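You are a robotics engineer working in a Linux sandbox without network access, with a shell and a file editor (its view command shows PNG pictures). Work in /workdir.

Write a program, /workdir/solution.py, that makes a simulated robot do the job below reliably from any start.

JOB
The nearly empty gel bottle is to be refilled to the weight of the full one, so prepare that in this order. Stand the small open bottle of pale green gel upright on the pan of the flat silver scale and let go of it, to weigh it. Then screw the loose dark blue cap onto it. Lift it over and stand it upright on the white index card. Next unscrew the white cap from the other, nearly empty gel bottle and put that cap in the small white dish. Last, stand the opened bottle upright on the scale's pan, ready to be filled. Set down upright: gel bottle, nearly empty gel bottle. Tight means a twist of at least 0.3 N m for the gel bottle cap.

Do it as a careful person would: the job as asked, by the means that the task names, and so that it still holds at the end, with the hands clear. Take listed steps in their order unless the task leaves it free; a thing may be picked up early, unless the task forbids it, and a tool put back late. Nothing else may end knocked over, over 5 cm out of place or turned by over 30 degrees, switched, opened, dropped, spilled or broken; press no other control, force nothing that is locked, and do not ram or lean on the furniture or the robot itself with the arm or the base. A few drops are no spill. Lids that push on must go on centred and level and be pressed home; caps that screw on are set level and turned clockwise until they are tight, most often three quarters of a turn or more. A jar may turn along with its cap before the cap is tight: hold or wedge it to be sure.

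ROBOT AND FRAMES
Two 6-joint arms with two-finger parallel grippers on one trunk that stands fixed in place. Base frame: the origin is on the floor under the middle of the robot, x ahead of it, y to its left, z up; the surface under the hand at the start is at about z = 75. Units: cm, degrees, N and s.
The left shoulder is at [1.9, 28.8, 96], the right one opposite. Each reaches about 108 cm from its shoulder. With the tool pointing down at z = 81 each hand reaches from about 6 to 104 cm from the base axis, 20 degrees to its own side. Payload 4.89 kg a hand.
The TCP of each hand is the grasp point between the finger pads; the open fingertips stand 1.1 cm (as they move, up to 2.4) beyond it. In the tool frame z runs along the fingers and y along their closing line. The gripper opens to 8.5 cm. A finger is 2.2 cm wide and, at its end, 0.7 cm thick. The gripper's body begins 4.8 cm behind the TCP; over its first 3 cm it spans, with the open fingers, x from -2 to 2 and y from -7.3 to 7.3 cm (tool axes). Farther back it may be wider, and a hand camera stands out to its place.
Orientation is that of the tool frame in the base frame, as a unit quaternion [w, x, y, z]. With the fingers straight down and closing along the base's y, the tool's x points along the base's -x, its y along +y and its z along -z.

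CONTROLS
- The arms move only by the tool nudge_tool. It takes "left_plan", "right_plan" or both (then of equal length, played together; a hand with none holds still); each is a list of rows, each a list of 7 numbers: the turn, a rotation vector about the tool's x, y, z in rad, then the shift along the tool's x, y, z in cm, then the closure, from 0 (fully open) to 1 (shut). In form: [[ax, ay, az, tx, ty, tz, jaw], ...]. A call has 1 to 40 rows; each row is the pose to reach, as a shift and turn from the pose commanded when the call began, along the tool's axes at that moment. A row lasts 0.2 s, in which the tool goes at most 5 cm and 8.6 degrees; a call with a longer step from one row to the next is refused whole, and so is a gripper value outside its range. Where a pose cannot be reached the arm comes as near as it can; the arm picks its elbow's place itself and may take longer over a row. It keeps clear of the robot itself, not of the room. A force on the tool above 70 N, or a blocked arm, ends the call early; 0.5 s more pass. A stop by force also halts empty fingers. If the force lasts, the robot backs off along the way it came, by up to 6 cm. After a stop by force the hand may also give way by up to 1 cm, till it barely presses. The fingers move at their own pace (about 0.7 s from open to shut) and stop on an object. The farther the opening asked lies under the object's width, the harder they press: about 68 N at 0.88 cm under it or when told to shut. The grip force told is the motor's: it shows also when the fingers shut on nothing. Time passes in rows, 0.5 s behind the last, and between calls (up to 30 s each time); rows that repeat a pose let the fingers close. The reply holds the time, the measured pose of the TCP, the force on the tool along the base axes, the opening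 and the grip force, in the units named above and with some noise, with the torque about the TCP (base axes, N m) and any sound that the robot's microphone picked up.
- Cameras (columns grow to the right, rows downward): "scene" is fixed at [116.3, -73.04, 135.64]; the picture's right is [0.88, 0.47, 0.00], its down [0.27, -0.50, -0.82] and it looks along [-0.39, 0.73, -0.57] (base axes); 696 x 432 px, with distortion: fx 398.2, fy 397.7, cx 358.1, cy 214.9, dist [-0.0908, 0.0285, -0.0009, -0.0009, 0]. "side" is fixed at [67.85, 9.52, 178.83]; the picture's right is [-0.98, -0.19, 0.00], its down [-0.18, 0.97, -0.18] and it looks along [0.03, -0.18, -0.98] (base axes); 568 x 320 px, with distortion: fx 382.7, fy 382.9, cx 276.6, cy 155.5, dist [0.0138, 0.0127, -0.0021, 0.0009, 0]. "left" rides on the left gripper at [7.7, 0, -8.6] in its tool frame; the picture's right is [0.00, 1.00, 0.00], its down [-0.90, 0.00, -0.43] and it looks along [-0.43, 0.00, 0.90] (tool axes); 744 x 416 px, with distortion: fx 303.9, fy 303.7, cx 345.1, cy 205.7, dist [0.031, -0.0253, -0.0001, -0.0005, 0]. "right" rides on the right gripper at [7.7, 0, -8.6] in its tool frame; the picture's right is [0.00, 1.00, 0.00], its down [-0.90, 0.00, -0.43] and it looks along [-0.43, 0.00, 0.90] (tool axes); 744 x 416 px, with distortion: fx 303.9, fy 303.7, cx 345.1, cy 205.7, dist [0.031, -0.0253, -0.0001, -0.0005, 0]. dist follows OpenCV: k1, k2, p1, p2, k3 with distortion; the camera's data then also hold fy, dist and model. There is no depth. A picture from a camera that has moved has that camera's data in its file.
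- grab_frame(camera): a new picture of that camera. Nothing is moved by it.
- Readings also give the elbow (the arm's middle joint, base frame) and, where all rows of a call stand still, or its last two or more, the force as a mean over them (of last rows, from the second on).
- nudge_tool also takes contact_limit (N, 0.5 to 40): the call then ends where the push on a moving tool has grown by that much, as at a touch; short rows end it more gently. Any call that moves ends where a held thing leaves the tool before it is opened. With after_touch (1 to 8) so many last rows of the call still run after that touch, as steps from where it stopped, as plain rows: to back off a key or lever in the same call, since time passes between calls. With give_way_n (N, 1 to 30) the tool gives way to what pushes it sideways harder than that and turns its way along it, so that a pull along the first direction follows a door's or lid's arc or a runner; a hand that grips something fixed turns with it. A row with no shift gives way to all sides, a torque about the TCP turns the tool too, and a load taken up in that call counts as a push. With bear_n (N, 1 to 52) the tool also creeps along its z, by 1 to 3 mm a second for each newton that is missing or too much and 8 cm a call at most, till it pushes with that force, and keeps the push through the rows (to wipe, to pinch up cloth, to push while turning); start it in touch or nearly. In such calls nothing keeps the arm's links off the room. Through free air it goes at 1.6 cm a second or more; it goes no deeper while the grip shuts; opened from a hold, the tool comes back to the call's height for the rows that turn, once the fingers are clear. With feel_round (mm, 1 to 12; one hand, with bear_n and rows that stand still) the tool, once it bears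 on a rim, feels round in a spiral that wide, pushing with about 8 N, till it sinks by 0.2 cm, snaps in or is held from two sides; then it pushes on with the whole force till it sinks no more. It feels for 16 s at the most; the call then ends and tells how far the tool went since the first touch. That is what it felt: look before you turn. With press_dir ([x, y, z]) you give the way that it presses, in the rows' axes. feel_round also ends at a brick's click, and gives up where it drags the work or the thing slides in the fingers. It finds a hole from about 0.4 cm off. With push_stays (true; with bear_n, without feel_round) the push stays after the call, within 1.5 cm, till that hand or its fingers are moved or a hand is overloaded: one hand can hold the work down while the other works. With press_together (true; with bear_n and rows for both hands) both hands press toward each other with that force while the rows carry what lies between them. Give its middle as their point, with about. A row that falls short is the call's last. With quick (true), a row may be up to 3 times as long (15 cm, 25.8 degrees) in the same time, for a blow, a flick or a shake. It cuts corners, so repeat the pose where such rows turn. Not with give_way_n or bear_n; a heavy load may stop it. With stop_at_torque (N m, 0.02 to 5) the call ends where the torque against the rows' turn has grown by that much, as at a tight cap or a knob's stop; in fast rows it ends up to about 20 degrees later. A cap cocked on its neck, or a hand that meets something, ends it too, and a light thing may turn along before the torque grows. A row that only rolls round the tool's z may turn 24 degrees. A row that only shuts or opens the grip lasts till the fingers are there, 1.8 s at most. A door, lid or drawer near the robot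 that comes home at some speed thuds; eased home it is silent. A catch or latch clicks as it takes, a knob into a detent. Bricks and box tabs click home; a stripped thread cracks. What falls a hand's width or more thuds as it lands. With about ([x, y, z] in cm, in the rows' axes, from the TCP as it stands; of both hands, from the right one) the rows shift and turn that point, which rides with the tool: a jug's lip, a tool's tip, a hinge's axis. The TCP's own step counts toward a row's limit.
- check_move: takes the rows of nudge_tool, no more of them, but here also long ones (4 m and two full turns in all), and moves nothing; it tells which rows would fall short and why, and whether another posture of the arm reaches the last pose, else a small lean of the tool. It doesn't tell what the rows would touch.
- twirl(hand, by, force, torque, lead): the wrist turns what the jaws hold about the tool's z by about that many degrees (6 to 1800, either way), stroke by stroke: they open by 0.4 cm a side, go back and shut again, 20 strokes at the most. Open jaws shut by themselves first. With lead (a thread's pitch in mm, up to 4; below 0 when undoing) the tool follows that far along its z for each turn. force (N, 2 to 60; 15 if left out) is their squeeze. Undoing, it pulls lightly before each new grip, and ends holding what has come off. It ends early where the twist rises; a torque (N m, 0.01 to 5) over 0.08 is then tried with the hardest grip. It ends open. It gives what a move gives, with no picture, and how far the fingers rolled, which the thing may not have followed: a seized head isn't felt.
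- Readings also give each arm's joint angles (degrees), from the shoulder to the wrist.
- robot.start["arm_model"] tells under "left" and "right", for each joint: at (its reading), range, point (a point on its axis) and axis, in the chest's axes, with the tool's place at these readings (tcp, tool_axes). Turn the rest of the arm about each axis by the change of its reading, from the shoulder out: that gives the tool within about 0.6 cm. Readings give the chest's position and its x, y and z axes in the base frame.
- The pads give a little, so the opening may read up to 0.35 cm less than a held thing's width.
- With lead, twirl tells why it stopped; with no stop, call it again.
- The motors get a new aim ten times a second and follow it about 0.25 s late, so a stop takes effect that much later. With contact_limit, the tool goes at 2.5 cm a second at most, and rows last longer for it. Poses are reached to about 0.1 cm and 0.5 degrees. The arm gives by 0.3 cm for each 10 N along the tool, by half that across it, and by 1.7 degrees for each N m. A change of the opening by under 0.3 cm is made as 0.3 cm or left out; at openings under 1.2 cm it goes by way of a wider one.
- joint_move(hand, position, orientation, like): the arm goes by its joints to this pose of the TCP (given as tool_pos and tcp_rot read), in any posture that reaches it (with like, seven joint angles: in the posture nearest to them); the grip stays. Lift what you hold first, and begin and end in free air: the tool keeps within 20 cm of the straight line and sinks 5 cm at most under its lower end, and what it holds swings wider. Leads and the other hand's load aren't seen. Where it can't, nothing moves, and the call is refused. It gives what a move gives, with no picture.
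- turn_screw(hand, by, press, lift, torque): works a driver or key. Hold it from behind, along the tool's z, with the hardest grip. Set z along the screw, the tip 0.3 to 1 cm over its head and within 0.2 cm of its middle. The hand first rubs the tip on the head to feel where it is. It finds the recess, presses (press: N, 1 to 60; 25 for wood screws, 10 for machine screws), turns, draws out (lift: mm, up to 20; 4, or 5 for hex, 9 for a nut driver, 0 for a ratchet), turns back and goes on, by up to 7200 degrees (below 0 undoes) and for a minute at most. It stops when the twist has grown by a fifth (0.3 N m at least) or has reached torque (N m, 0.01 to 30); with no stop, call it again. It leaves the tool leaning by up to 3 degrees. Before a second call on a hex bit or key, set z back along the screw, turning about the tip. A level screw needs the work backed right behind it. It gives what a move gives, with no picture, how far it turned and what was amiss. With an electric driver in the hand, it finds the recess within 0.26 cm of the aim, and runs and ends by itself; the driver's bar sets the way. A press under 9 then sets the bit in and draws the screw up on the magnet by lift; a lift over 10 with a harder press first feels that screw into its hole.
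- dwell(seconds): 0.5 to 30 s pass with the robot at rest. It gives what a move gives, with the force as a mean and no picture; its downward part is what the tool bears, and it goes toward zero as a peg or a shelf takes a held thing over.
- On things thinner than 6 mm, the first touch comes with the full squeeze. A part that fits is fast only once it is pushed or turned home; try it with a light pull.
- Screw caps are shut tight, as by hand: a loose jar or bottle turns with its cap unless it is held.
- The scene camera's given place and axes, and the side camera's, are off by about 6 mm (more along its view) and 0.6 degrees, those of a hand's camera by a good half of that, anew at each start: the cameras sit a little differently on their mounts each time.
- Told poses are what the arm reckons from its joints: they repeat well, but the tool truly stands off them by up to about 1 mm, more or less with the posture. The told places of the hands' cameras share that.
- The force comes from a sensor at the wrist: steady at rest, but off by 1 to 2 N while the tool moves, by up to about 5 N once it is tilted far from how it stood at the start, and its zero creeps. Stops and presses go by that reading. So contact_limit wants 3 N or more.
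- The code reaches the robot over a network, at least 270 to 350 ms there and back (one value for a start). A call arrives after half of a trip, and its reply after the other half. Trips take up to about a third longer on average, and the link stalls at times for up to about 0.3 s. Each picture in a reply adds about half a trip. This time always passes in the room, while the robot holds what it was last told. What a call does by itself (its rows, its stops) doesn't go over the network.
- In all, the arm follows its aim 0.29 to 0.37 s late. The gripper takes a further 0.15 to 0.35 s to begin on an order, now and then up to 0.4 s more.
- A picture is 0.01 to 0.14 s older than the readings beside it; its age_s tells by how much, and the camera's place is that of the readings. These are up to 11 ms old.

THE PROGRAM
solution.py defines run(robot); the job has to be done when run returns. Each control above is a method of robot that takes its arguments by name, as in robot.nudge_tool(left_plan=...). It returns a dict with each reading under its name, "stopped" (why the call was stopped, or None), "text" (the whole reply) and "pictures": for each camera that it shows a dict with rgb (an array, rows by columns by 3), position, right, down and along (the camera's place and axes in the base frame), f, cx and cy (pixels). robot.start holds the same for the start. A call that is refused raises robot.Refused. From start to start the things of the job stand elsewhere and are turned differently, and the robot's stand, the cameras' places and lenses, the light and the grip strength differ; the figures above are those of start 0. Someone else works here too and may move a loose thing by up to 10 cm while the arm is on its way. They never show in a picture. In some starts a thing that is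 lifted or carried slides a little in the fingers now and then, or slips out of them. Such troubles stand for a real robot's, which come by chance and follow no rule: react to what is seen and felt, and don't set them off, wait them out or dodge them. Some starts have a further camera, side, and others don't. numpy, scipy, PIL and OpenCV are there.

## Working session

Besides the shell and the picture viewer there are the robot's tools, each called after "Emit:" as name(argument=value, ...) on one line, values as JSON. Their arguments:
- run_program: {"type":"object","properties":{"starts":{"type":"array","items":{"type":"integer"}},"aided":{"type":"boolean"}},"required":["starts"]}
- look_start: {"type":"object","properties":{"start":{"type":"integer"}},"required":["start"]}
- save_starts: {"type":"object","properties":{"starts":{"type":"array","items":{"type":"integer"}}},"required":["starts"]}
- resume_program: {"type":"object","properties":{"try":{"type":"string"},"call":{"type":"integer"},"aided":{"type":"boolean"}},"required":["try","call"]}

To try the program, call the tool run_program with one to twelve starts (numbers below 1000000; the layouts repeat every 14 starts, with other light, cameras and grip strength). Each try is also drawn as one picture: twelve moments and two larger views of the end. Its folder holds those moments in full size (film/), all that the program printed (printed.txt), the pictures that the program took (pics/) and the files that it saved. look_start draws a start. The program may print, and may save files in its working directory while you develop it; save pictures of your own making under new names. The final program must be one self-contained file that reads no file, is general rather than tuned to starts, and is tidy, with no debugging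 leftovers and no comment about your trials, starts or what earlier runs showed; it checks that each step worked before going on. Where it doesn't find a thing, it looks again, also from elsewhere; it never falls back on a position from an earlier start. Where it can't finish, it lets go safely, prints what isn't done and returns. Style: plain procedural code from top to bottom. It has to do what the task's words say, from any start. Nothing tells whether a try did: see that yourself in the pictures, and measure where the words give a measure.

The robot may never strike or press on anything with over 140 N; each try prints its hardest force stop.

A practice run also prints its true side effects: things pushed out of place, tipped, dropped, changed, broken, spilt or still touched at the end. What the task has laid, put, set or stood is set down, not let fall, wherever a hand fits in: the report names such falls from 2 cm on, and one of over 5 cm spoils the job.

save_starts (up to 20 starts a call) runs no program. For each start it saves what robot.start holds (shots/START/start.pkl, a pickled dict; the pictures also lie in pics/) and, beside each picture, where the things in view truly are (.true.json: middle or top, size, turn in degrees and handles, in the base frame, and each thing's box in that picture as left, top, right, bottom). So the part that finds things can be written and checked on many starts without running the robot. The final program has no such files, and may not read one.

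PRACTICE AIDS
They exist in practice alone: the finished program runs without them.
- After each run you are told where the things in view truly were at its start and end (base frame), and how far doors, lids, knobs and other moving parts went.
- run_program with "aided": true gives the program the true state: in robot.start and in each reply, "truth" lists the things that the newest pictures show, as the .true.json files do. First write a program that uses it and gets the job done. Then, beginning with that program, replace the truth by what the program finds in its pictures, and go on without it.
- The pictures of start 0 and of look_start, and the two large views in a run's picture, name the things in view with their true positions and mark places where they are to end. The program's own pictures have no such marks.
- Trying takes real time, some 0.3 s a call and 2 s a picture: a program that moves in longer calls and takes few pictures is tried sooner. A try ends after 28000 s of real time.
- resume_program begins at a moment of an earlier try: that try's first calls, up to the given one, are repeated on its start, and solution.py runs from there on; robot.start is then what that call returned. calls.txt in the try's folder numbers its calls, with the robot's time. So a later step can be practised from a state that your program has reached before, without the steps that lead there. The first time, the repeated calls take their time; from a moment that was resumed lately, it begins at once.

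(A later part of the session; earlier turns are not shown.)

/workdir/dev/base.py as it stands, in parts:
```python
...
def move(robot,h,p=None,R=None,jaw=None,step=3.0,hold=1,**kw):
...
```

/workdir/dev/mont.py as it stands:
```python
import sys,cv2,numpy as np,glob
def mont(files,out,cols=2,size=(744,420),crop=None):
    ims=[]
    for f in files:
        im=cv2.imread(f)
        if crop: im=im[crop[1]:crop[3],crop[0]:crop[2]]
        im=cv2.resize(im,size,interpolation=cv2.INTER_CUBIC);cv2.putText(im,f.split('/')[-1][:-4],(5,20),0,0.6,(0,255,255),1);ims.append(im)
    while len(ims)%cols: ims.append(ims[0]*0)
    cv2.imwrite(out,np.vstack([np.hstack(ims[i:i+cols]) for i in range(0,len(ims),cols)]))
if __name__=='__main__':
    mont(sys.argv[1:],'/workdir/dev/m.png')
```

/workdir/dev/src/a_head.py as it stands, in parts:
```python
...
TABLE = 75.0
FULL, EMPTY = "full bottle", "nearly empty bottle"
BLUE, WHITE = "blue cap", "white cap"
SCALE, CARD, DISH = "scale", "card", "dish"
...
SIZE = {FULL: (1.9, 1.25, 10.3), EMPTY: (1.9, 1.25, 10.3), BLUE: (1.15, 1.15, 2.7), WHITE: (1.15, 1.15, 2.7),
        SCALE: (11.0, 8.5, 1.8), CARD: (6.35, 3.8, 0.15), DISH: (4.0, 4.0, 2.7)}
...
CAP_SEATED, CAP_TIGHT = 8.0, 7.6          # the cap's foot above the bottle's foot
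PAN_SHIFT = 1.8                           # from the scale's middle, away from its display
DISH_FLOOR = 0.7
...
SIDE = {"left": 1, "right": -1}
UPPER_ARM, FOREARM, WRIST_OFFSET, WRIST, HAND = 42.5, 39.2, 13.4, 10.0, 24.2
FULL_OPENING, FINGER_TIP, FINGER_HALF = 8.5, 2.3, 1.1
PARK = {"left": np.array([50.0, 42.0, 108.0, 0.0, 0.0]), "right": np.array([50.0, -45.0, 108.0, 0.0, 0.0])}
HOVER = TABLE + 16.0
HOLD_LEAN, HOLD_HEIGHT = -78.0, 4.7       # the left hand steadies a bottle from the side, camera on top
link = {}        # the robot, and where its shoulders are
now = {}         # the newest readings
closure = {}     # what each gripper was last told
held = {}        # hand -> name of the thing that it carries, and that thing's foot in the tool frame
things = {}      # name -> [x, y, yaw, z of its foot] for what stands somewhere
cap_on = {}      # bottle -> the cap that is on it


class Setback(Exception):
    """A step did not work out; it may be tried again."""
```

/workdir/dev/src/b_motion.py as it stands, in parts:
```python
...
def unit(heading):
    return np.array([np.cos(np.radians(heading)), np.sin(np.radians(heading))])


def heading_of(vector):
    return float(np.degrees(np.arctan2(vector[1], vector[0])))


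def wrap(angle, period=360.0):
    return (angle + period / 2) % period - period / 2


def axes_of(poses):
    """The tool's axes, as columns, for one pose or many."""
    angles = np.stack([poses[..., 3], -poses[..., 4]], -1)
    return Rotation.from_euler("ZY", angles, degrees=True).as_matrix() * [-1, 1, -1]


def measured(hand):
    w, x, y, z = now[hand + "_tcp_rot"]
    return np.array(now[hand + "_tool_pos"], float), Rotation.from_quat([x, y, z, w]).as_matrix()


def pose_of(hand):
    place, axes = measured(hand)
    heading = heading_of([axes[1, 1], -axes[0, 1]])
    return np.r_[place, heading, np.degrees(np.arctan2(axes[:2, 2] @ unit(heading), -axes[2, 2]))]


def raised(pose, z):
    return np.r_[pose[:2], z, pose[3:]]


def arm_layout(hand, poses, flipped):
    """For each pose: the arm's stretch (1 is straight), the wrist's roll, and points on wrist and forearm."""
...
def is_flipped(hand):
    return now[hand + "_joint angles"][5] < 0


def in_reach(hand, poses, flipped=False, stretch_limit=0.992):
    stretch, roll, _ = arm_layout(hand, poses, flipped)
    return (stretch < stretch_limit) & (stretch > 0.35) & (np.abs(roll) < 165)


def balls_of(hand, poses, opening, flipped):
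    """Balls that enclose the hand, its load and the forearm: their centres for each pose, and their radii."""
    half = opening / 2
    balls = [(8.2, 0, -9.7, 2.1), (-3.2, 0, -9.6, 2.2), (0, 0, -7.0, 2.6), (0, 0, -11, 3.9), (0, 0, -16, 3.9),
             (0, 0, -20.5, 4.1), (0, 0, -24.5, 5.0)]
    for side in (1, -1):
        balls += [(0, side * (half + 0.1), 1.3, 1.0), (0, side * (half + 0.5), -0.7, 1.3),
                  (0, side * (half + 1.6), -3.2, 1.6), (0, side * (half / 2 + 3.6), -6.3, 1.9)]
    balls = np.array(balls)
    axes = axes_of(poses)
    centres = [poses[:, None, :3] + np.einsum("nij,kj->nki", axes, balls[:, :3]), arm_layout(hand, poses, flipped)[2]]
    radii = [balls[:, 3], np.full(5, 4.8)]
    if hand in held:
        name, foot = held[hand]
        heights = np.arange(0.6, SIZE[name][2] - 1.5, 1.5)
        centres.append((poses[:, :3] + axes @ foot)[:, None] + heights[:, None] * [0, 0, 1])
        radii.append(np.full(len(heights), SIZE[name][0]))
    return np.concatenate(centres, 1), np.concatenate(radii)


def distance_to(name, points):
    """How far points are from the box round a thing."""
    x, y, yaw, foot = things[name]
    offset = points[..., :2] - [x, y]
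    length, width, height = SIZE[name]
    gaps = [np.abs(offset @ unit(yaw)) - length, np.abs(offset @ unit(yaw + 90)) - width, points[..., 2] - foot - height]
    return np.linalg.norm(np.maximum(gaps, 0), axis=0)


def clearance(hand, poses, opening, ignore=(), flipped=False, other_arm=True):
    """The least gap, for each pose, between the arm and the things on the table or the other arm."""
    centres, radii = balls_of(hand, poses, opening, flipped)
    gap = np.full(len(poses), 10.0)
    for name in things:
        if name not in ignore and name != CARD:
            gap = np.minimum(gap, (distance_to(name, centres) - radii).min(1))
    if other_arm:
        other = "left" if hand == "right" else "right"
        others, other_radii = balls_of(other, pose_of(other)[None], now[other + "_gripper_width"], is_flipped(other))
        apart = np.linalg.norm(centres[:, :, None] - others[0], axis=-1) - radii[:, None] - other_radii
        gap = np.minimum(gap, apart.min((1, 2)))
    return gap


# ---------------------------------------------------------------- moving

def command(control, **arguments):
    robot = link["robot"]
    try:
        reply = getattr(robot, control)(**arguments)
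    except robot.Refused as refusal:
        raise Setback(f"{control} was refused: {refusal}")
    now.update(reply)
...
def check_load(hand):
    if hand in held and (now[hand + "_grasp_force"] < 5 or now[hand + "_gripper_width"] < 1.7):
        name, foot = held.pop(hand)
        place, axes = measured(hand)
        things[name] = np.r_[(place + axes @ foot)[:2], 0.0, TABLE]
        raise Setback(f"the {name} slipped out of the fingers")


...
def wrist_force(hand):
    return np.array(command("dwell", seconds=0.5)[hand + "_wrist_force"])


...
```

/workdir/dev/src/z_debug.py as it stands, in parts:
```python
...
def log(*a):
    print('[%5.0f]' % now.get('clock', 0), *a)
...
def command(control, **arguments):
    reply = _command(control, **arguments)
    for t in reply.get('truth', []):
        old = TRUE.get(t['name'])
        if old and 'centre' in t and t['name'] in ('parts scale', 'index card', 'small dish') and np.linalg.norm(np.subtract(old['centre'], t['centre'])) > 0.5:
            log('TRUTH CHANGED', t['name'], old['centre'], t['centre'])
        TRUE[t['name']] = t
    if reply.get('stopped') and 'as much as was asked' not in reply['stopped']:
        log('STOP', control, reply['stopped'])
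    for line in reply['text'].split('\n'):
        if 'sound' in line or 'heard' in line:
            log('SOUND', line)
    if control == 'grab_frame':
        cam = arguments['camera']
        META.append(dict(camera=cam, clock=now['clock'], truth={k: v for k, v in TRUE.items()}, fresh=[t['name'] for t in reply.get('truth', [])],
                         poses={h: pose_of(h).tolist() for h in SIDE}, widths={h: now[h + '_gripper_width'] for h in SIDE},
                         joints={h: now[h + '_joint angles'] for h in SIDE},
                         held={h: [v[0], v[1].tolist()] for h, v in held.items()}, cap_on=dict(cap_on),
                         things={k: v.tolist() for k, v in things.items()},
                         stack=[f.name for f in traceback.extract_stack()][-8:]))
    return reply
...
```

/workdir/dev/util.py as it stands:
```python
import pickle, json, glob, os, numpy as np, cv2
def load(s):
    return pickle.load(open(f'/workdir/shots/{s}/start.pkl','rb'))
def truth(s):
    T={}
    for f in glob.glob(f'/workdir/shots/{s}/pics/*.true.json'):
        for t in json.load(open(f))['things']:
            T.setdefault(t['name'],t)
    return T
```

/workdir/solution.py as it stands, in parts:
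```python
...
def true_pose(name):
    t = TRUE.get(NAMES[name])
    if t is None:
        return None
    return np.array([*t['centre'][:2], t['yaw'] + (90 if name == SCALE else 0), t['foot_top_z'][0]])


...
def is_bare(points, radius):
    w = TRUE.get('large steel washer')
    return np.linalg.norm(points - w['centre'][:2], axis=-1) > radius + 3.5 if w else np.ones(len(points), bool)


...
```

View /workdir/runs/009_start2/film.png

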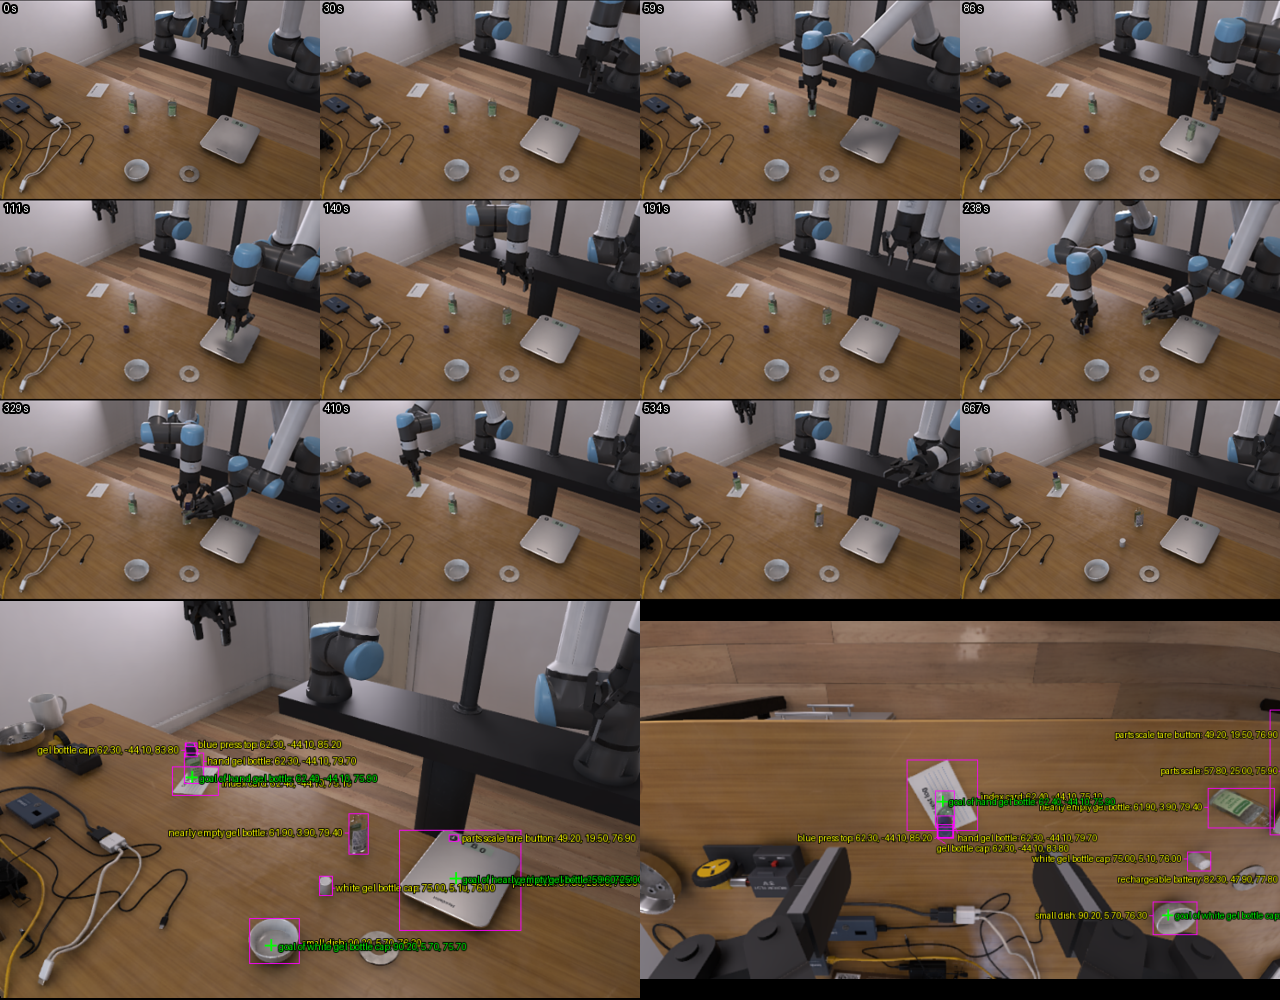

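```bash
cd /workdir; ls runs/010_start7/pics/*.png runs/009_start2/pics/*.png | xargs -n1 basename | tr '\n' ' '; cat dev/src/x_collect.py; python3 - <<'E'
import sys,glob; sys.path.insert(0,'dev')
from mont import mont
f=sorted(glob.glob('runs/010_start7/pics/*.png')); f=[x for x in f if '000_' not in x]
mont(f[:8],'dev/m.png',2,(744,416))
E
```

```text
000_left.png 000_right.png 000_scene.png 000_side.png 006_right.png 009_right.png 011_right.png 016_left.png 019_left.png 023_left.png 025_left.png 030_left.png 043_left.png 052_left.png 055_left.png 056_left.png 060_left.png 062_left.png 066_left.png 087_right.png 089_right.png 093_right.png 125_right.png 128_right.png 131_right.png 177_right.png 180_right.png 183_right.png 185_right.png 189_right.png 199_right.png 206_right.png 208_right.png 209_right.png 212_right.png 214_right.png 217_right.png 230_right.png 233_right.png 236_right.png 000_left.png 000_right.png 000_scene.png 000_side.png 003_right.png 006_right.png 008_right.png 011_right.png 013_right.png 016_right.png import time
def fly(hand, goal):
    start = pose_of(hand); change = goal - start; change[3] = wrap(change[3])
    n = int(np.ceil(max(np.linalg.norm(change[:3]) / 4.8, abs(change[3]) / 8.3, 1)))
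    play(hand, start + change * (np.r_[np.arange(1, n + 1), n] / n)[:, None])
def run(robot):
    now.update(robot.start)
    link["robot"] = robot
    for hand in SIDE:
        link[hand] = np.add(robot.start["chest position"], robot.start["arm_model"][hand]["point"][0])
        closure[hand] = 0.0
    cap_on[EMPTY] = WHITE
    t0 = time.time(); print('wall', time.ctime())
    fly('left', np.r_[50, 45, 108, 0, 0.]); log('wall', time.time() - t0)
    rng = np.random.default_rng(int(now['right_tool_pos'][0] * 100))
    for name in (FULL, EMPTY, BLUE):
        p = true_pose(name)
        if p is None: continue
        h = heading_of(p[:2] - link['right'][:2])
        fly('right', np.r_[p[:2] + rng.normal(0, 1, 2) - 7 * unit(h), 91, h, 0]); log('wall', time.time() - t0)
        take_view('right'); log('wall', time.time() - t0)
        h = h + wrap(p[2] - h, 180) if name != BLUE else h + 40
        fly('right', np.r_[p[:2], 88.5, h + rng.normal(0, 10), 0]); take_view('right')
    log('wall', time.time() - t0, time.ctime())
```

View /workdir/dev/m.png

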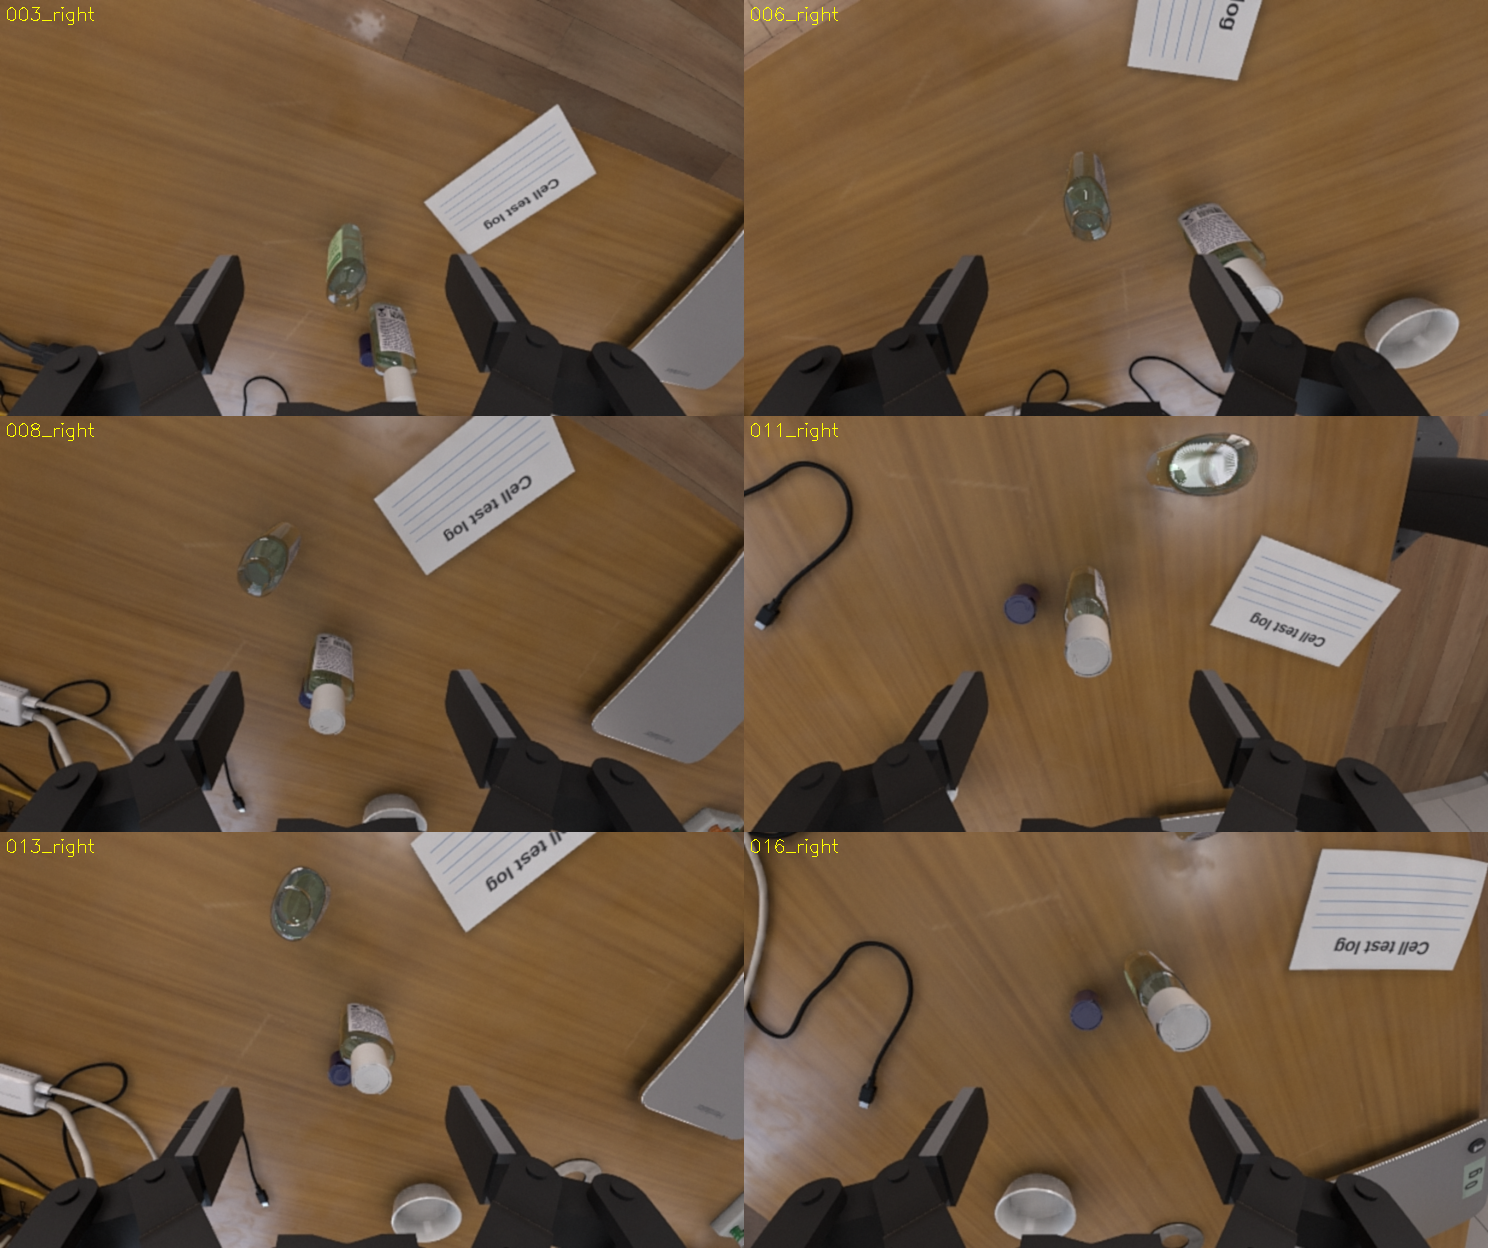

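```bash
cd /workdir; cp -r dev/src dev/src_old1; 
python3 - <<'E'
import re
p='dev/src/a_head.py'; s=open(p).read()
s=s.replace('''FULL_OPENING, FINGER_TIP, FINGER_HALF = 8.5, 2.3, 1.1
''','''FULL_OPENING, FINGER_TIP, FINGER_HALF = 8.5, 2.3, 1.1
CAMERA = np.array([7.7, 0.0, -8.6])       # in the tool frame
''')
s=s.replace('''cap_on = {}      # bottle -> the cap that is on it
''','''cap_on = {}      # bottle -> the cap that is on it
steadied = []    # the bottle that the left hand holds from the side, if any
well_known = set()   # things that were measured from close by, or put there
''')
s=s.replace("HOVER = TABLE + 16.0","HOVER = TABLE + 14.5")
open(p,'w').write(s)
p='dev/src/b_motion.py'; s=open(p).read()
a=s.index('    if hand in held:\n        name, foot = held[hand]\n        heights')
s=s[:a]+'''    if hand in held:
        name, foot = held[hand]
        radius, _, height = SIZE[name]
        heights = np.arange(radius, height - 1, 1.5)
        centres.append((poses[:, :3] + axes @ foot)[:, None] + heights[:, None] * [0, 0, 1])
        radii.append(np.full(len(heights), radius))
    return np.concatenate(centres, 1), np.concatenate(radii)


def distance_to(name, points, margin=0.0):
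    """How far points are from the box round a thing, widened by a margin."""
    x, y, yaw, foot = things[name]
    offset = points[..., :2] - [x, y]
    length, width, height = SIZE[name]
    along, across = np.abs(offset @ unit(yaw)) - length, np.abs(offset @ unit(yaw + 90)) - width
    aside = np.hypot(np.maximum(along, 0), np.maximum(across, 0))
    if length == width:
        aside = np.linalg.norm(offset, axis=-1) - length
    return np.hypot(np.maximum(aside - margin, 0), np.maximum(points[..., 2] - foot - height, 0))


def gaps_of(hand, poses, opening, ignore=(), flipped=False, other_arm=True, margin=0.0):
    """For each pose, the gaps between the arm and each thing on the table, and the other arm."""
    centres, radii = balls_of(hand, poses, opening, flipped)
    gaps = [np.full(len(poses), 10.0)]
    gaps += [(distance_to(name, centres, margin) - radii).min(1) for name in things if name not in (CARD, *ignore)]
    if other_arm:
        other = "left" if hand == "right" else "right"
        others, other_radii = balls_of(other, pose_of(other)[None], now[other + "_gripper_width"], is_flipped(other))
        apart = np.linalg.norm(centres[:, :, None] - others[0], axis=-1) - radii[:, None] - other_radii
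        gaps.append(apart.min((1, 2)) - margin)
    return np.stack(gaps, 1)


# ---------------------------------------------------------------- moving

def command(control, **arguments):
    robot = link["robot"]
    try:
        reply = getattr(robot, control)(**arguments)
    except robot.Refused as refusal:
        raise Setback(f"{control} was refused: {refusal}")
    now.update(reply)
    return reply


def play(hand, poses, **options):
    """One call through the given poses. Returns whether it ran to its end."""
    place, axes = measured(hand)
    turns = Rotation.from_matrix(axes.T @ axes_of(poses)).as_rotvec()
    rows = np.c_[turns, (poses[:, :3] - place) @ axes, np.full(len(poses), closure[hand])]
    reply = command("nudge_tool", **{hand + "_plan": rows.tolist()}, **options)
    check_load(hand)
    return not reply["stopped"]


def foot_of_load(hand):
    place, axes = measured(hand)
    return place + axes @ held[hand][1]


def check_load(hand):
    if hand in held and (now[hand + "_grasp_force"] < 5 or now[hand + "_gripper_width"] < 1.85):
        foot = foot_of_load(hand)
        name = held.pop(hand)[0]
        things[name] = np.r_[foot[:2], pose_of(hand)[3], TABLE]
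        raise Setback(f"the {name} slipped out of the fingers")


def follow(hand, corners):
    """Straight moves through free air from corner to corner, each starting and ending softly."""
    calls = [[]]
    for start, end in zip(corners, corners[1:]):
        change = end - start
        rows = max(np.linalg.norm(change[:3]) / (1.8 if hand in held else 2.9), np.hypot(*change[3:]) / 5.3)
        legs = int(np.ceil(rows / 27 - 1e-3))
        for leg in range(legs):
            time = np.linspace(0, 1, int(np.ceil(rows / legs)) + 2)[1:, None]
            poses = list(start + change * (leg + time ** 2 * (3 - 2 * time)) / legs)
            if calls[-1] and (len(calls[-1]) + len(poses) > 38 or abs(poses[-1][3] - calls[-1][0][3]) > 150):
                calls.append([])
            calls[-1] += poses + poses[-1:]
    for poses in calls:
        if poses and not play(hand, np.array(poses)):
            raise Setback(f"the {hand} hand was stopped on its way: {now['stopped']}")
    if np.linalg.norm(pose_of(hand)[:3] - corners[-1][:3]) > 0.8:
        raise Setback(f"the {hand} hand did not get to where it was sent")


def glide(hand, goal):
    start = pose_of(hand)
    follow(hand, [start, np.r_[goal[:3], start[3] + wrap(goal[3] - start[3]), goal[4]]])


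def creep(hand, goal, limit=4.0, step=0.45):
    """A slow straight move that ends at a touch. Returns whether it touched."""
    start = pose_of(hand)
    change = goal - start
    change[3] = wrap(change[3])
    rows = int(np.clip(np.ceil(np.linalg.norm(change[:3]) / step), 1, 39))
    share = np.r_[np.arange(1, rows + 1) / rows, 1]
    return not play(hand, start + change * share[:, None], contact_limit=limit)


def settle(hand, goal):
    """Takes out what is left between the tool and a goal that it has all but reached."""
    for _ in range(2):
        if np.linalg.norm(pose_of(hand)[:2] - goal[:2]) > 0.04:
            play(hand, np.array([goal, goal]))


def routes(start, goal, climb_cost):
    """Ways from one pose to another that rise, cross and sink, the best first."""
    shortest = wrap(goal[3] - start[3])
    across = np.r_[unit(heading_of(goal[:2] - start[:2]) + 90), 0, 0, 0]
    ways = []
    for turn in (shortest, shortest - np.copysign(360, shortest)):
        end = np.r_[goal[:3], start[3] + turn, goal[4]]
        for height in np.r_[min(start[2], goal[2]), np.arange(max(start[2], goal[2]), TABLE + 42, 1.5)]:
            first, last = raised(start, max(start[2], height)), raised(end, max(end[2], height))
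            for detour in (0, 5, -5, 10, -10, 16, -16, 22, -22):
                via = [(first + last) / 2 + detour * across] * bool(detour)
                cost = climb_cost * (first[2] + last[2]) + 0.3 * abs(detour) + abs(turn) / 180
                ways.append((cost, [start, first, *via, last, end]))
    return [corners for _, corners in sorted(ways, key=lambda way: way[0])]


def travel(hand, goal, opening=None):
    """Goes to a pose past all that is in the way, with a load as low as may be; empty fingers may open meanwhile."""
    flipped = is_flipped(hand)
    widest = max(now[hand + "_gripper_width"], opening or 0)
    share = np.linspace(0, 1, 20)[:, None]
    for corners in routes(pose_of(hand), goal, 1.0 if hand in held else 0.4):
        path = np.concatenate([a + share * (b - a) for a, b in zip(corners, corners[1:])])
        stretch, roll, _ = arm_layout(hand, path, flipped)
        if stretch.max() > max(0.998, stretch[0]) or np.abs(np.unwrap(roll, period=360)).max() > max(170, abs(roll[0]) + 1):
            continue
        gaps = gaps_of(hand, path, widest, flipped=flipped, margin=1.5)
        if (gaps.min(0) > np.minimum(np.minimum(gaps[0], gaps[-1]), 1.2) - 0.1).all():
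            if opening is not None:
                closure[hand] = 1 - opening / FULL_OPENING
            return follow(hand, corners)
    raise Setback(f"there is no clear way for the {hand} hand")


def set_jaws(hand, opening):
    """Drives the fingers toward an opening. Returns the width at which they stopped."""
    closure[hand] = 1 - opening / FULL_OPENING
    command("nudge_tool", **{hand + "_plan": [[0, 0, 0, 0, 0, 0, closure[hand]]] * 2})
    return now[hand + "_gripper_width"]


def rise(hand):
    pose = pose_of(hand)
    if pose[2] < HOVER - 0.5:
        glide(hand, raised(pose, HOVER))


def flip_left_wrist(flipped):
    """Changes the left arm between its posture for working from above and that for holding from the side."""
    if is_flipped("left") != flipped:
        side_pose, top_pose = np.r_[55, 28, TABLE + 27, 150, HOLD_LEAN], np.r_[55, 28, TABLE + 27, 0, 0]
        travel("left", top_pose if flipped else side_pose, FULL_OPENING)
        goal = side_pose if flipped else top_pose
        x, y, z, w = Rotation.from_matrix(axes_of(goal)).as_quat()
        command("joint_move", hand="left", position=goal[:3].tolist(), orientation=[w, x, y, z],
                like=[-10, 10, 0, 125, 30, -50, -10] if flipped else [0, 5, 0, 100, 105, 90, 0])
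        if is_flipped("left") != flipped:
            raise Setback("the left wrist did not change its posture")


def park(hand):
    if hand == "left":
        flip_left_wrist(False)
    if np.linalg.norm(pose_of(hand)[:3] - PARK[hand][:3]) > 2:
        travel(hand, PARK[hand], FULL_OPENING)


def unclamp():
    """The left hand lets go of the bottle that it steadies."""
    if steadied:
        park("right")
        set_jaws("left", 6.0)
        steadied.clear()
        rise("left")


def call_up(hand):
    """Makes room for one hand to work from above; a left hand that steadies a bottle stays for the right one."""
    if hand == "left":
        park("right")
        unclamp()
        flip_left_wrist(False)
    elif not steadied:
        park("left")


'''
open(p,'w').write(s)
E
cat > dev/src/c_aided.py <<'E'
# ---------------------------------------------------------------- aided stand-in for vision
import json
TRUE = {}
NAMES = {FULL: 'hand gel bottle', EMPTY: 'nearly empty gel bottle', BLUE: 'gel bottle cap', WHITE: 'white gel bottle cap',
         SCALE: 'parts scale', CARD: 'index card', DISH: 'small dish'}
RNG = np.random.default_rng()
BIAS = {h: RNG.normal(0, 0.2, 3) for h in SIDE}


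def locate(name, views, near=None, radius=14.0):
    for view in views[::-1]:
        t = view['truth'].get(NAMES[name])
        if t is not None:
            if abs(t.get('tilt', 0)) > 25:
                log('TILTED', name, t)
                return None
            xy = np.add(t['centre'][:2], (view['axes'] @ BIAS[view['hand']])[:2]) + RNG.normal(0, 0.07, 2)
            yaw = t['yaw'] + (90 if name == SCALE else 0) + RNG.normal(0, 6 if name in (FULL, EMPTY) else 1)
            return np.array([*xy, yaw, t['foot_top_z'][0]])


def is_bare(points, radius):
    w = TRUE.get('large steel washer')
    return np.linalg.norm(points - w['centre'][:2], axis=-1) > radius + 3.5 if w else np.ones(len(points), bool)


def view_of(picture, hand):
    return dict(hand=hand, axes=measured(hand)[1], truth={t['name']: t for t in now.get('truth', [])})


E
cat > dev/src/d_look.py <<'E'
# ---------------------------------------------------------------- looking

def take_view(hand):
    return view_of(command("grab_frame", camera=hand)["pictures"][hand], hand)


def viewpoint(hand, xy, distance, forward, heading):
    """A pose in reach whose camera sees a place from as nearly above as can be, so many degrees ahead of it."""
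    headings, leans = (grid.ravel() for grid in np.meshgrid(heading + np.arange(-180, 180, 15), (0, 10, 20, 30, 40)))
    poses = np.c_[np.zeros((len(leans), 3)), headings, leans]
    axes = axes_of(poses)
    sight = axes @ [-np.sin(np.radians(forward)), 0, np.cos(np.radians(forward))]
    poses[:, :3] = np.r_[xy[:2], TABLE] - distance * sight - axes @ CAMERA
    poses[:, 2] = np.maximum(poses[:, 2], HOVER)
    usable = in_reach(hand, poses) & (gaps_of(hand, poses, FULL_OPENING).min(1) > 1.5)
    if not usable.any():
        return None
    costs = leans / 5 + np.abs(headings - heading) / 45 + np.abs(arm_layout(hand, poses, False)[1]) / 150
    return poses[np.argmin(np.where(usable, costs, np.inf))]


def survey(names):
    """Searches the table from high up for the named things, from more places as long as one is missing."""
    views = []
    unclamp()
    call_up("right")
    for x, y, heading in ((60, -28, 0), (60, 0, 0), (66, 4, 50), (72, -30, 70), (70, 2, -40), (72, -45, 20)):
        travel("right", np.array([x, y, TABLE + 33, heading, 0.0]), FULL_OPENING)
        views.append(take_view("right"))
        if len(views) >= 3:
            found = {name: locate(name, views) for name in names}
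            if all(place is not None for place in found.values()):
                things.update(found)
                return
    raise Setback("could not find the " + " and the ".join(name for name in names if found[name] is None))


def inspect(hand, name):
    """Measures from close by where a thing stands now; where it is not seen, looks from farther and elsewhere."""
    close = (36, 18) if name in (SCALE, CARD, DISH) else (25, 9)
    for attempt in range(8):
        if attempt == 5:
            survey([name])
        call_up(hand)
        distance, forward = close if attempt in (0, 5) or name in well_known else (40, 18)
        pose = viewpoint(hand, things[name], distance, forward, pose_of(hand)[3] + 75 * bool(attempt) * (-1) ** (attempt // 2))
        well_known.discard(name)
        if pose is not None:
            travel(hand, pose, FULL_OPENING)
            shift = glance(hand, name)
            if shift is not None:
                well_known.add(name)
                if shift < 3 and distance == close[0]:
                    return
    well_known.discard(name)
    raise Setback(f"could not get a good look at the {name}")


def glance(hand, name, view=None):
    """Looks for a thing from where the hand is and notes its place. Returns how far that changed, or None."""
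    place = locate(name, [view or take_view(hand)], things[name])
    if place is None:
        return None
    shift = np.linalg.norm(place[:2] - things[name][:2])
    if shift > 1.5:
        log('MOVED', name, things[name], place)
    if shift > 1.0 or name not in well_known:
        things[name] = place
    return shift


def is_still_there(hand, name, view=None):
    shift = glance(hand, name, view)
    if shift is None or shift > 1.0:
        well_known.discard(name)
    return name in well_known


E
cat > dev/src/e_job.py <<'E'
# ---------------------------------------------------------------- picking and placing

def is_bottle(name):
    return name in (FULL, EMPTY)


def tip_height_for(name):
    return 4.3 if is_bottle(name) else 0.6


def approach_opening(name):
    return 5.2 if is_bottle(name) else 4.6


def grip_poses(foot, tip_height, headings, lean):
    """Poses that take a thing standing at foot, with the fingers' lowest edge so high above that."""
    sin, cos = np.sin(np.radians(lean)), np.cos(np.radians(lean))
    z = foot[2] + tip_height + FINGER_TIP * cos + FINGER_HALF * sin
    return np.array([np.r_[foot[:2] - 1.4 * sin * unit(heading), z, heading, lean] for heading in headings])


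def costs_of(hand, poses, opening, ignore):
    """Less for poses with more room and an easier wrist; infinite for those out of reach or too near other things."""
    hovers = poses.copy()
    hovers[:, 2] = np.maximum(poses[:, 2], HOVER)
    room = gaps_of(hand, poses, opening, ignore, other_arm=hand == "right" and bool(steadied)).min(1)
    usable = in_reach(hand, poses) & in_reach(hand, hovers) & (room > 0.4)
    return np.where(usable, np.abs(arm_layout(hand, poses, False)[1]) / 150 - np.minimum(room, 2.5), np.inf)


def cheapest(poses, costs):
    return poses[np.argmin(costs)] if np.isfinite(costs.min()) else None


def plan_pick(hand, name, lean):
    x, y, yaw, z = things[name]
    offsets = np.arange(0, 360, 7.5)
    askew = np.abs(wrap(offsets, 180)) * is_bottle(name)
    poses = grip_poses(np.r_[x, y, z], tip_height_for(name), yaw + offsets, lean)
    return cheapest(poses, costs_of(hand, poses, approach_opening(name), (name,)) + askew / 15)


def plan_put(hand, name, pick, foot, yaw_change=None, onto=None):
    """The pose in which a thing taken in the pose pick stands at foot, turned by yaw_change if that is given."""
    turns = np.arange(-180, 180, 7.5)
    costs = np.abs(turns) / 300
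    if yaw_change is not None:
        turns = turns + wrap(yaw_change, 7.5)
        costs = costs + np.abs(wrap(turns - yaw_change, 180)) / 4
    poses = grip_poses(foot, tip_height_for(name), pick[3] + turns, pick[4])
    return cheapest(poses, costs + costs_of(hand, poses, 4.8, (name, onto)))


def plan_carry(name, foot, yaw, onto, leans):
    """The hand that takes a thing to foot with the least lean, and its poses at both ends."""
    ends = np.array([things[name][:2], foot[:2]])
    hands = sorted(SIDE, key=lambda hand: np.linalg.norm(ends - link[hand][:2], axis=1).max() - 6 * (hand == "right"))
    for lean in leans:
        for hand in hands:
            pick = plan_pick(hand, name, lean)
            if pick is not None:
                put = plan_put(hand, name, pick, foot, None if yaw is None else yaw - things[name][2], onto)
                if put is not None:
                    return hand, pick, put
    return None


def lower_onto(hand, name, pose, opening):
    """Brings the open fingers down round a thing, unless that has been moved."""
    travel(hand, raised(pose, HOVER), FULL_OPENING)
    if not is_still_there(hand, name):
        raise Setback(f"the {name} is not where it was")
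    closure[hand] = 1 - opening / FULL_OPENING
    if creep(hand, pose):
        raise Setback(f"the fingers met something on their way down to the {name}")
    settle(hand, pose)


def take_hold(hand, name, foot):
    """Shuts the fingers on a thing whose foot is at the given place."""
    width = set_jaws(hand, 1.6)
    if not (2.1 < width < (4.0 if is_bottle(name) else 2.5) and now[hand + "_grasp_force"] > 15):
        raise Setback(f"the fingers did not close on the {name}")
    place, axes = measured(hand)
    held[hand] = name, axes.T @ (foot - place)
    things.pop(name, None)


def pick_up(hand, name, pose):
    lower_onto(hand, name, pose, approach_opening(name))
    take_hold(hand, name, things[name][[0, 1, 3]])
    glide(hand, raised(pose, pose[2] + 1.5))


def set_down(hand, pose, surface, yaw):
    """Lowers what the hand holds till it stands, lets go and rises."""
    name = held[hand][0]
    if not creep(hand, raised(pose, pose[2] - 0.8), limit=3.0, step=0.3):
        raise Setback(f"nothing took the weight of the {name}")
    foot = foot_of_load(hand)
    log('set down', name, foot, 'surface', surface)
    del held[hand]
    set_jaws(hand, now[hand + "_gripper_width"] + (2.2 if is_bottle(name) else 1.0))
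    things[name] = np.r_[foot[:2], yaw, surface]
    well_known.add(name)
    rise(hand)


def middle_of(name):
    """Where a thing that is put on the scale's pan, on the card or into the dish has its foot."""
    x, y, yaw, _ = things[name]
    if name == SCALE:
        return np.r_[[x, y] + PAN_SHIFT * unit(yaw), TABLE + SIZE[SCALE][2]]
    return np.r_[x, y, TABLE + (DISH_FLOOR if name == DISH else SIZE[CARD][2])]


def deliver(hand, pick, put, yaw_before, onto=None):
    """Carries the hand's load to the pose put and sets it down; follows the thing onto if that has moved."""
    name = held[hand][0]
    travel(hand, raised(put, put[2] + (3.5 if onto == DISH else 1.5)))
    if onto is not None and not is_still_there(hand, onto):
        put = plan_put(hand, name, pick, middle_of(onto), None, onto)
        if put is None:
            raise Setback(f"the {onto} is not where it was")
        travel(hand, raised(put, put[2] + (3.5 if onto == DISH else 1.5)))
    set_down(hand, put, TABLE if onto is None else middle_of(onto)[2], yaw_before + put[3] - pick[3])


def carry(name, foot=None, yaw=None, onto=None, leans=(0, 15, 30, 40, 50)):
    """Moves a thing to a place on the table or onto another thing. Returns the hand that did it, or None."""
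    unclamp()
    while True:
        plan = plan_carry(name, middle_of(onto) if onto else foot, yaw, onto, leans)
        if plan is None:
            return None
        hand, pick, put = plan
        unsure = [thing for thing in (onto, name) if thing is not None and thing not in well_known]
        if not unsure:
            break
        inspect(hand, unsure[0])
    log('carry', name, onto, hand, pick, put)
    call_up(hand)
    yaw_before = things[name][2]
    pick_up(hand, name, pick)
    deliver(hand, pick, put, yaw_before, onto)
    return hand


def hold_pose(xy, heading):
    return np.r_[xy[:2] + 0.8 * unit(heading), TABLE + HOLD_HEIGHT, heading, HOLD_LEAN]


def free_spot(name, origin, toward, for_holding=False):
    """A bare place on the table, near the way from origin toward another place, that both hands reach from above.

    Returns the place, and the heading from which the left hand can hold a bottle there.
    """
    grid = np.stack(np.meshgrid(np.arange(45.0, 95), np.arange(-35.0, 36)), -1).reshape(-1, 2)
    grid = grid[(Delaunay(link["outline"]).find_simplex(grid) >= 0) & is_bare(grid, 3.5)]
    points = np.c_[grid, np.full(len(grid), TABLE)]
    allowance = {CARD: -3, SCALE: -1, BLUE: 2 * for_holding}
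    room = np.min([distance_to(other, points) - allowance.get(other, 0) for other in things if other != name], 0)
    for hand in SIDE:
        above = np.c_[grid, np.tile([HOVER + 3, 0, 0], (len(grid), 1))]
        room[arm_layout(hand, above, False)[0] > 0.975] = 0
    way = np.linalg.norm(grid - origin[:2], axis=1) + np.linalg.norm(grid - toward[:2], axis=1)
    best = (np.inf, None, None)
    for heading in (120, 135, 150, 165, 180, 195) if for_holding else (0,):
        costs = np.where(room > 5.0, 0.1 * way - 0.6 * np.minimum(room, 10), np.inf)
        if for_holding:
            poses = np.array([hold_pose(xy, heading) for xy in grid])
            gaps = gaps_of("left", poses, 6.0, (name,), flipped=True, other_arm=False).min(1)
            costs = np.where(in_reach("left", poses, True) & (gaps > 0.8),
                             costs - np.minimum(gaps, 2.5) + abs(heading - 145) / 40, np.inf)
        if costs.min() < best[0]:
            best = costs.min(), points[np.argmin(costs)], heading
    if best[1] is None:
        raise Setback(f"there is no free place for the {name}")
    return best[1:]


def put_aside(hand, toward):
    """Sets the hand's load down on the bare table."""
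    name, pose = held[hand][0], pose_of(hand)
    put = plan_put(hand, name, pose, free_spot(name, pose, toward)[0])
    if put is None:
        raise Setback(f"there is no way to put the {name} down")
    deliver(hand, pose, put, pose[3])


def stands_on(name, onto):
    reach = {SCALE: 4.5, CARD: 2.2, DISH: 2.2}[onto]
    return name in things and np.linalg.norm(things[name][:2] - middle_of(onto)[:2]) < reach


def put_onto(name, onto):
    """Takes a thing to the scale, the card or the dish, by way of the table if one hand cannot do it well."""
    hand = min(SIDE, key=lambda hand: np.linalg.norm(pose_of(hand)[:2] - things[name][:2]))
    if not stands_on(name, onto):
        hand = carry(name, onto=onto, leans=(0,) if is_bottle(name) else (0, 15, 30, 40, 50))
    if hand is None:
        carry(name, free_spot(name, things[name], things[onto])[0])
        hand = carry(name, onto=onto)
    if hand is None:
        raise Setback(f"the {onto} is out of reach")
    for thing in (name, onto):
        inspect(hand, thing)
    if not stands_on(name, onto):
        raise Setback(f"the {name} is not well on the {onto}")


# ---------------------------------------------------------------- working the caps

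def top_pose(bottle, tip_height, turn=0):
    x, y, yaw, z = things[bottle]
    poses = grip_poses(np.r_[x, y, z], tip_height, yaw + turn + np.array([0, 180]), 0)
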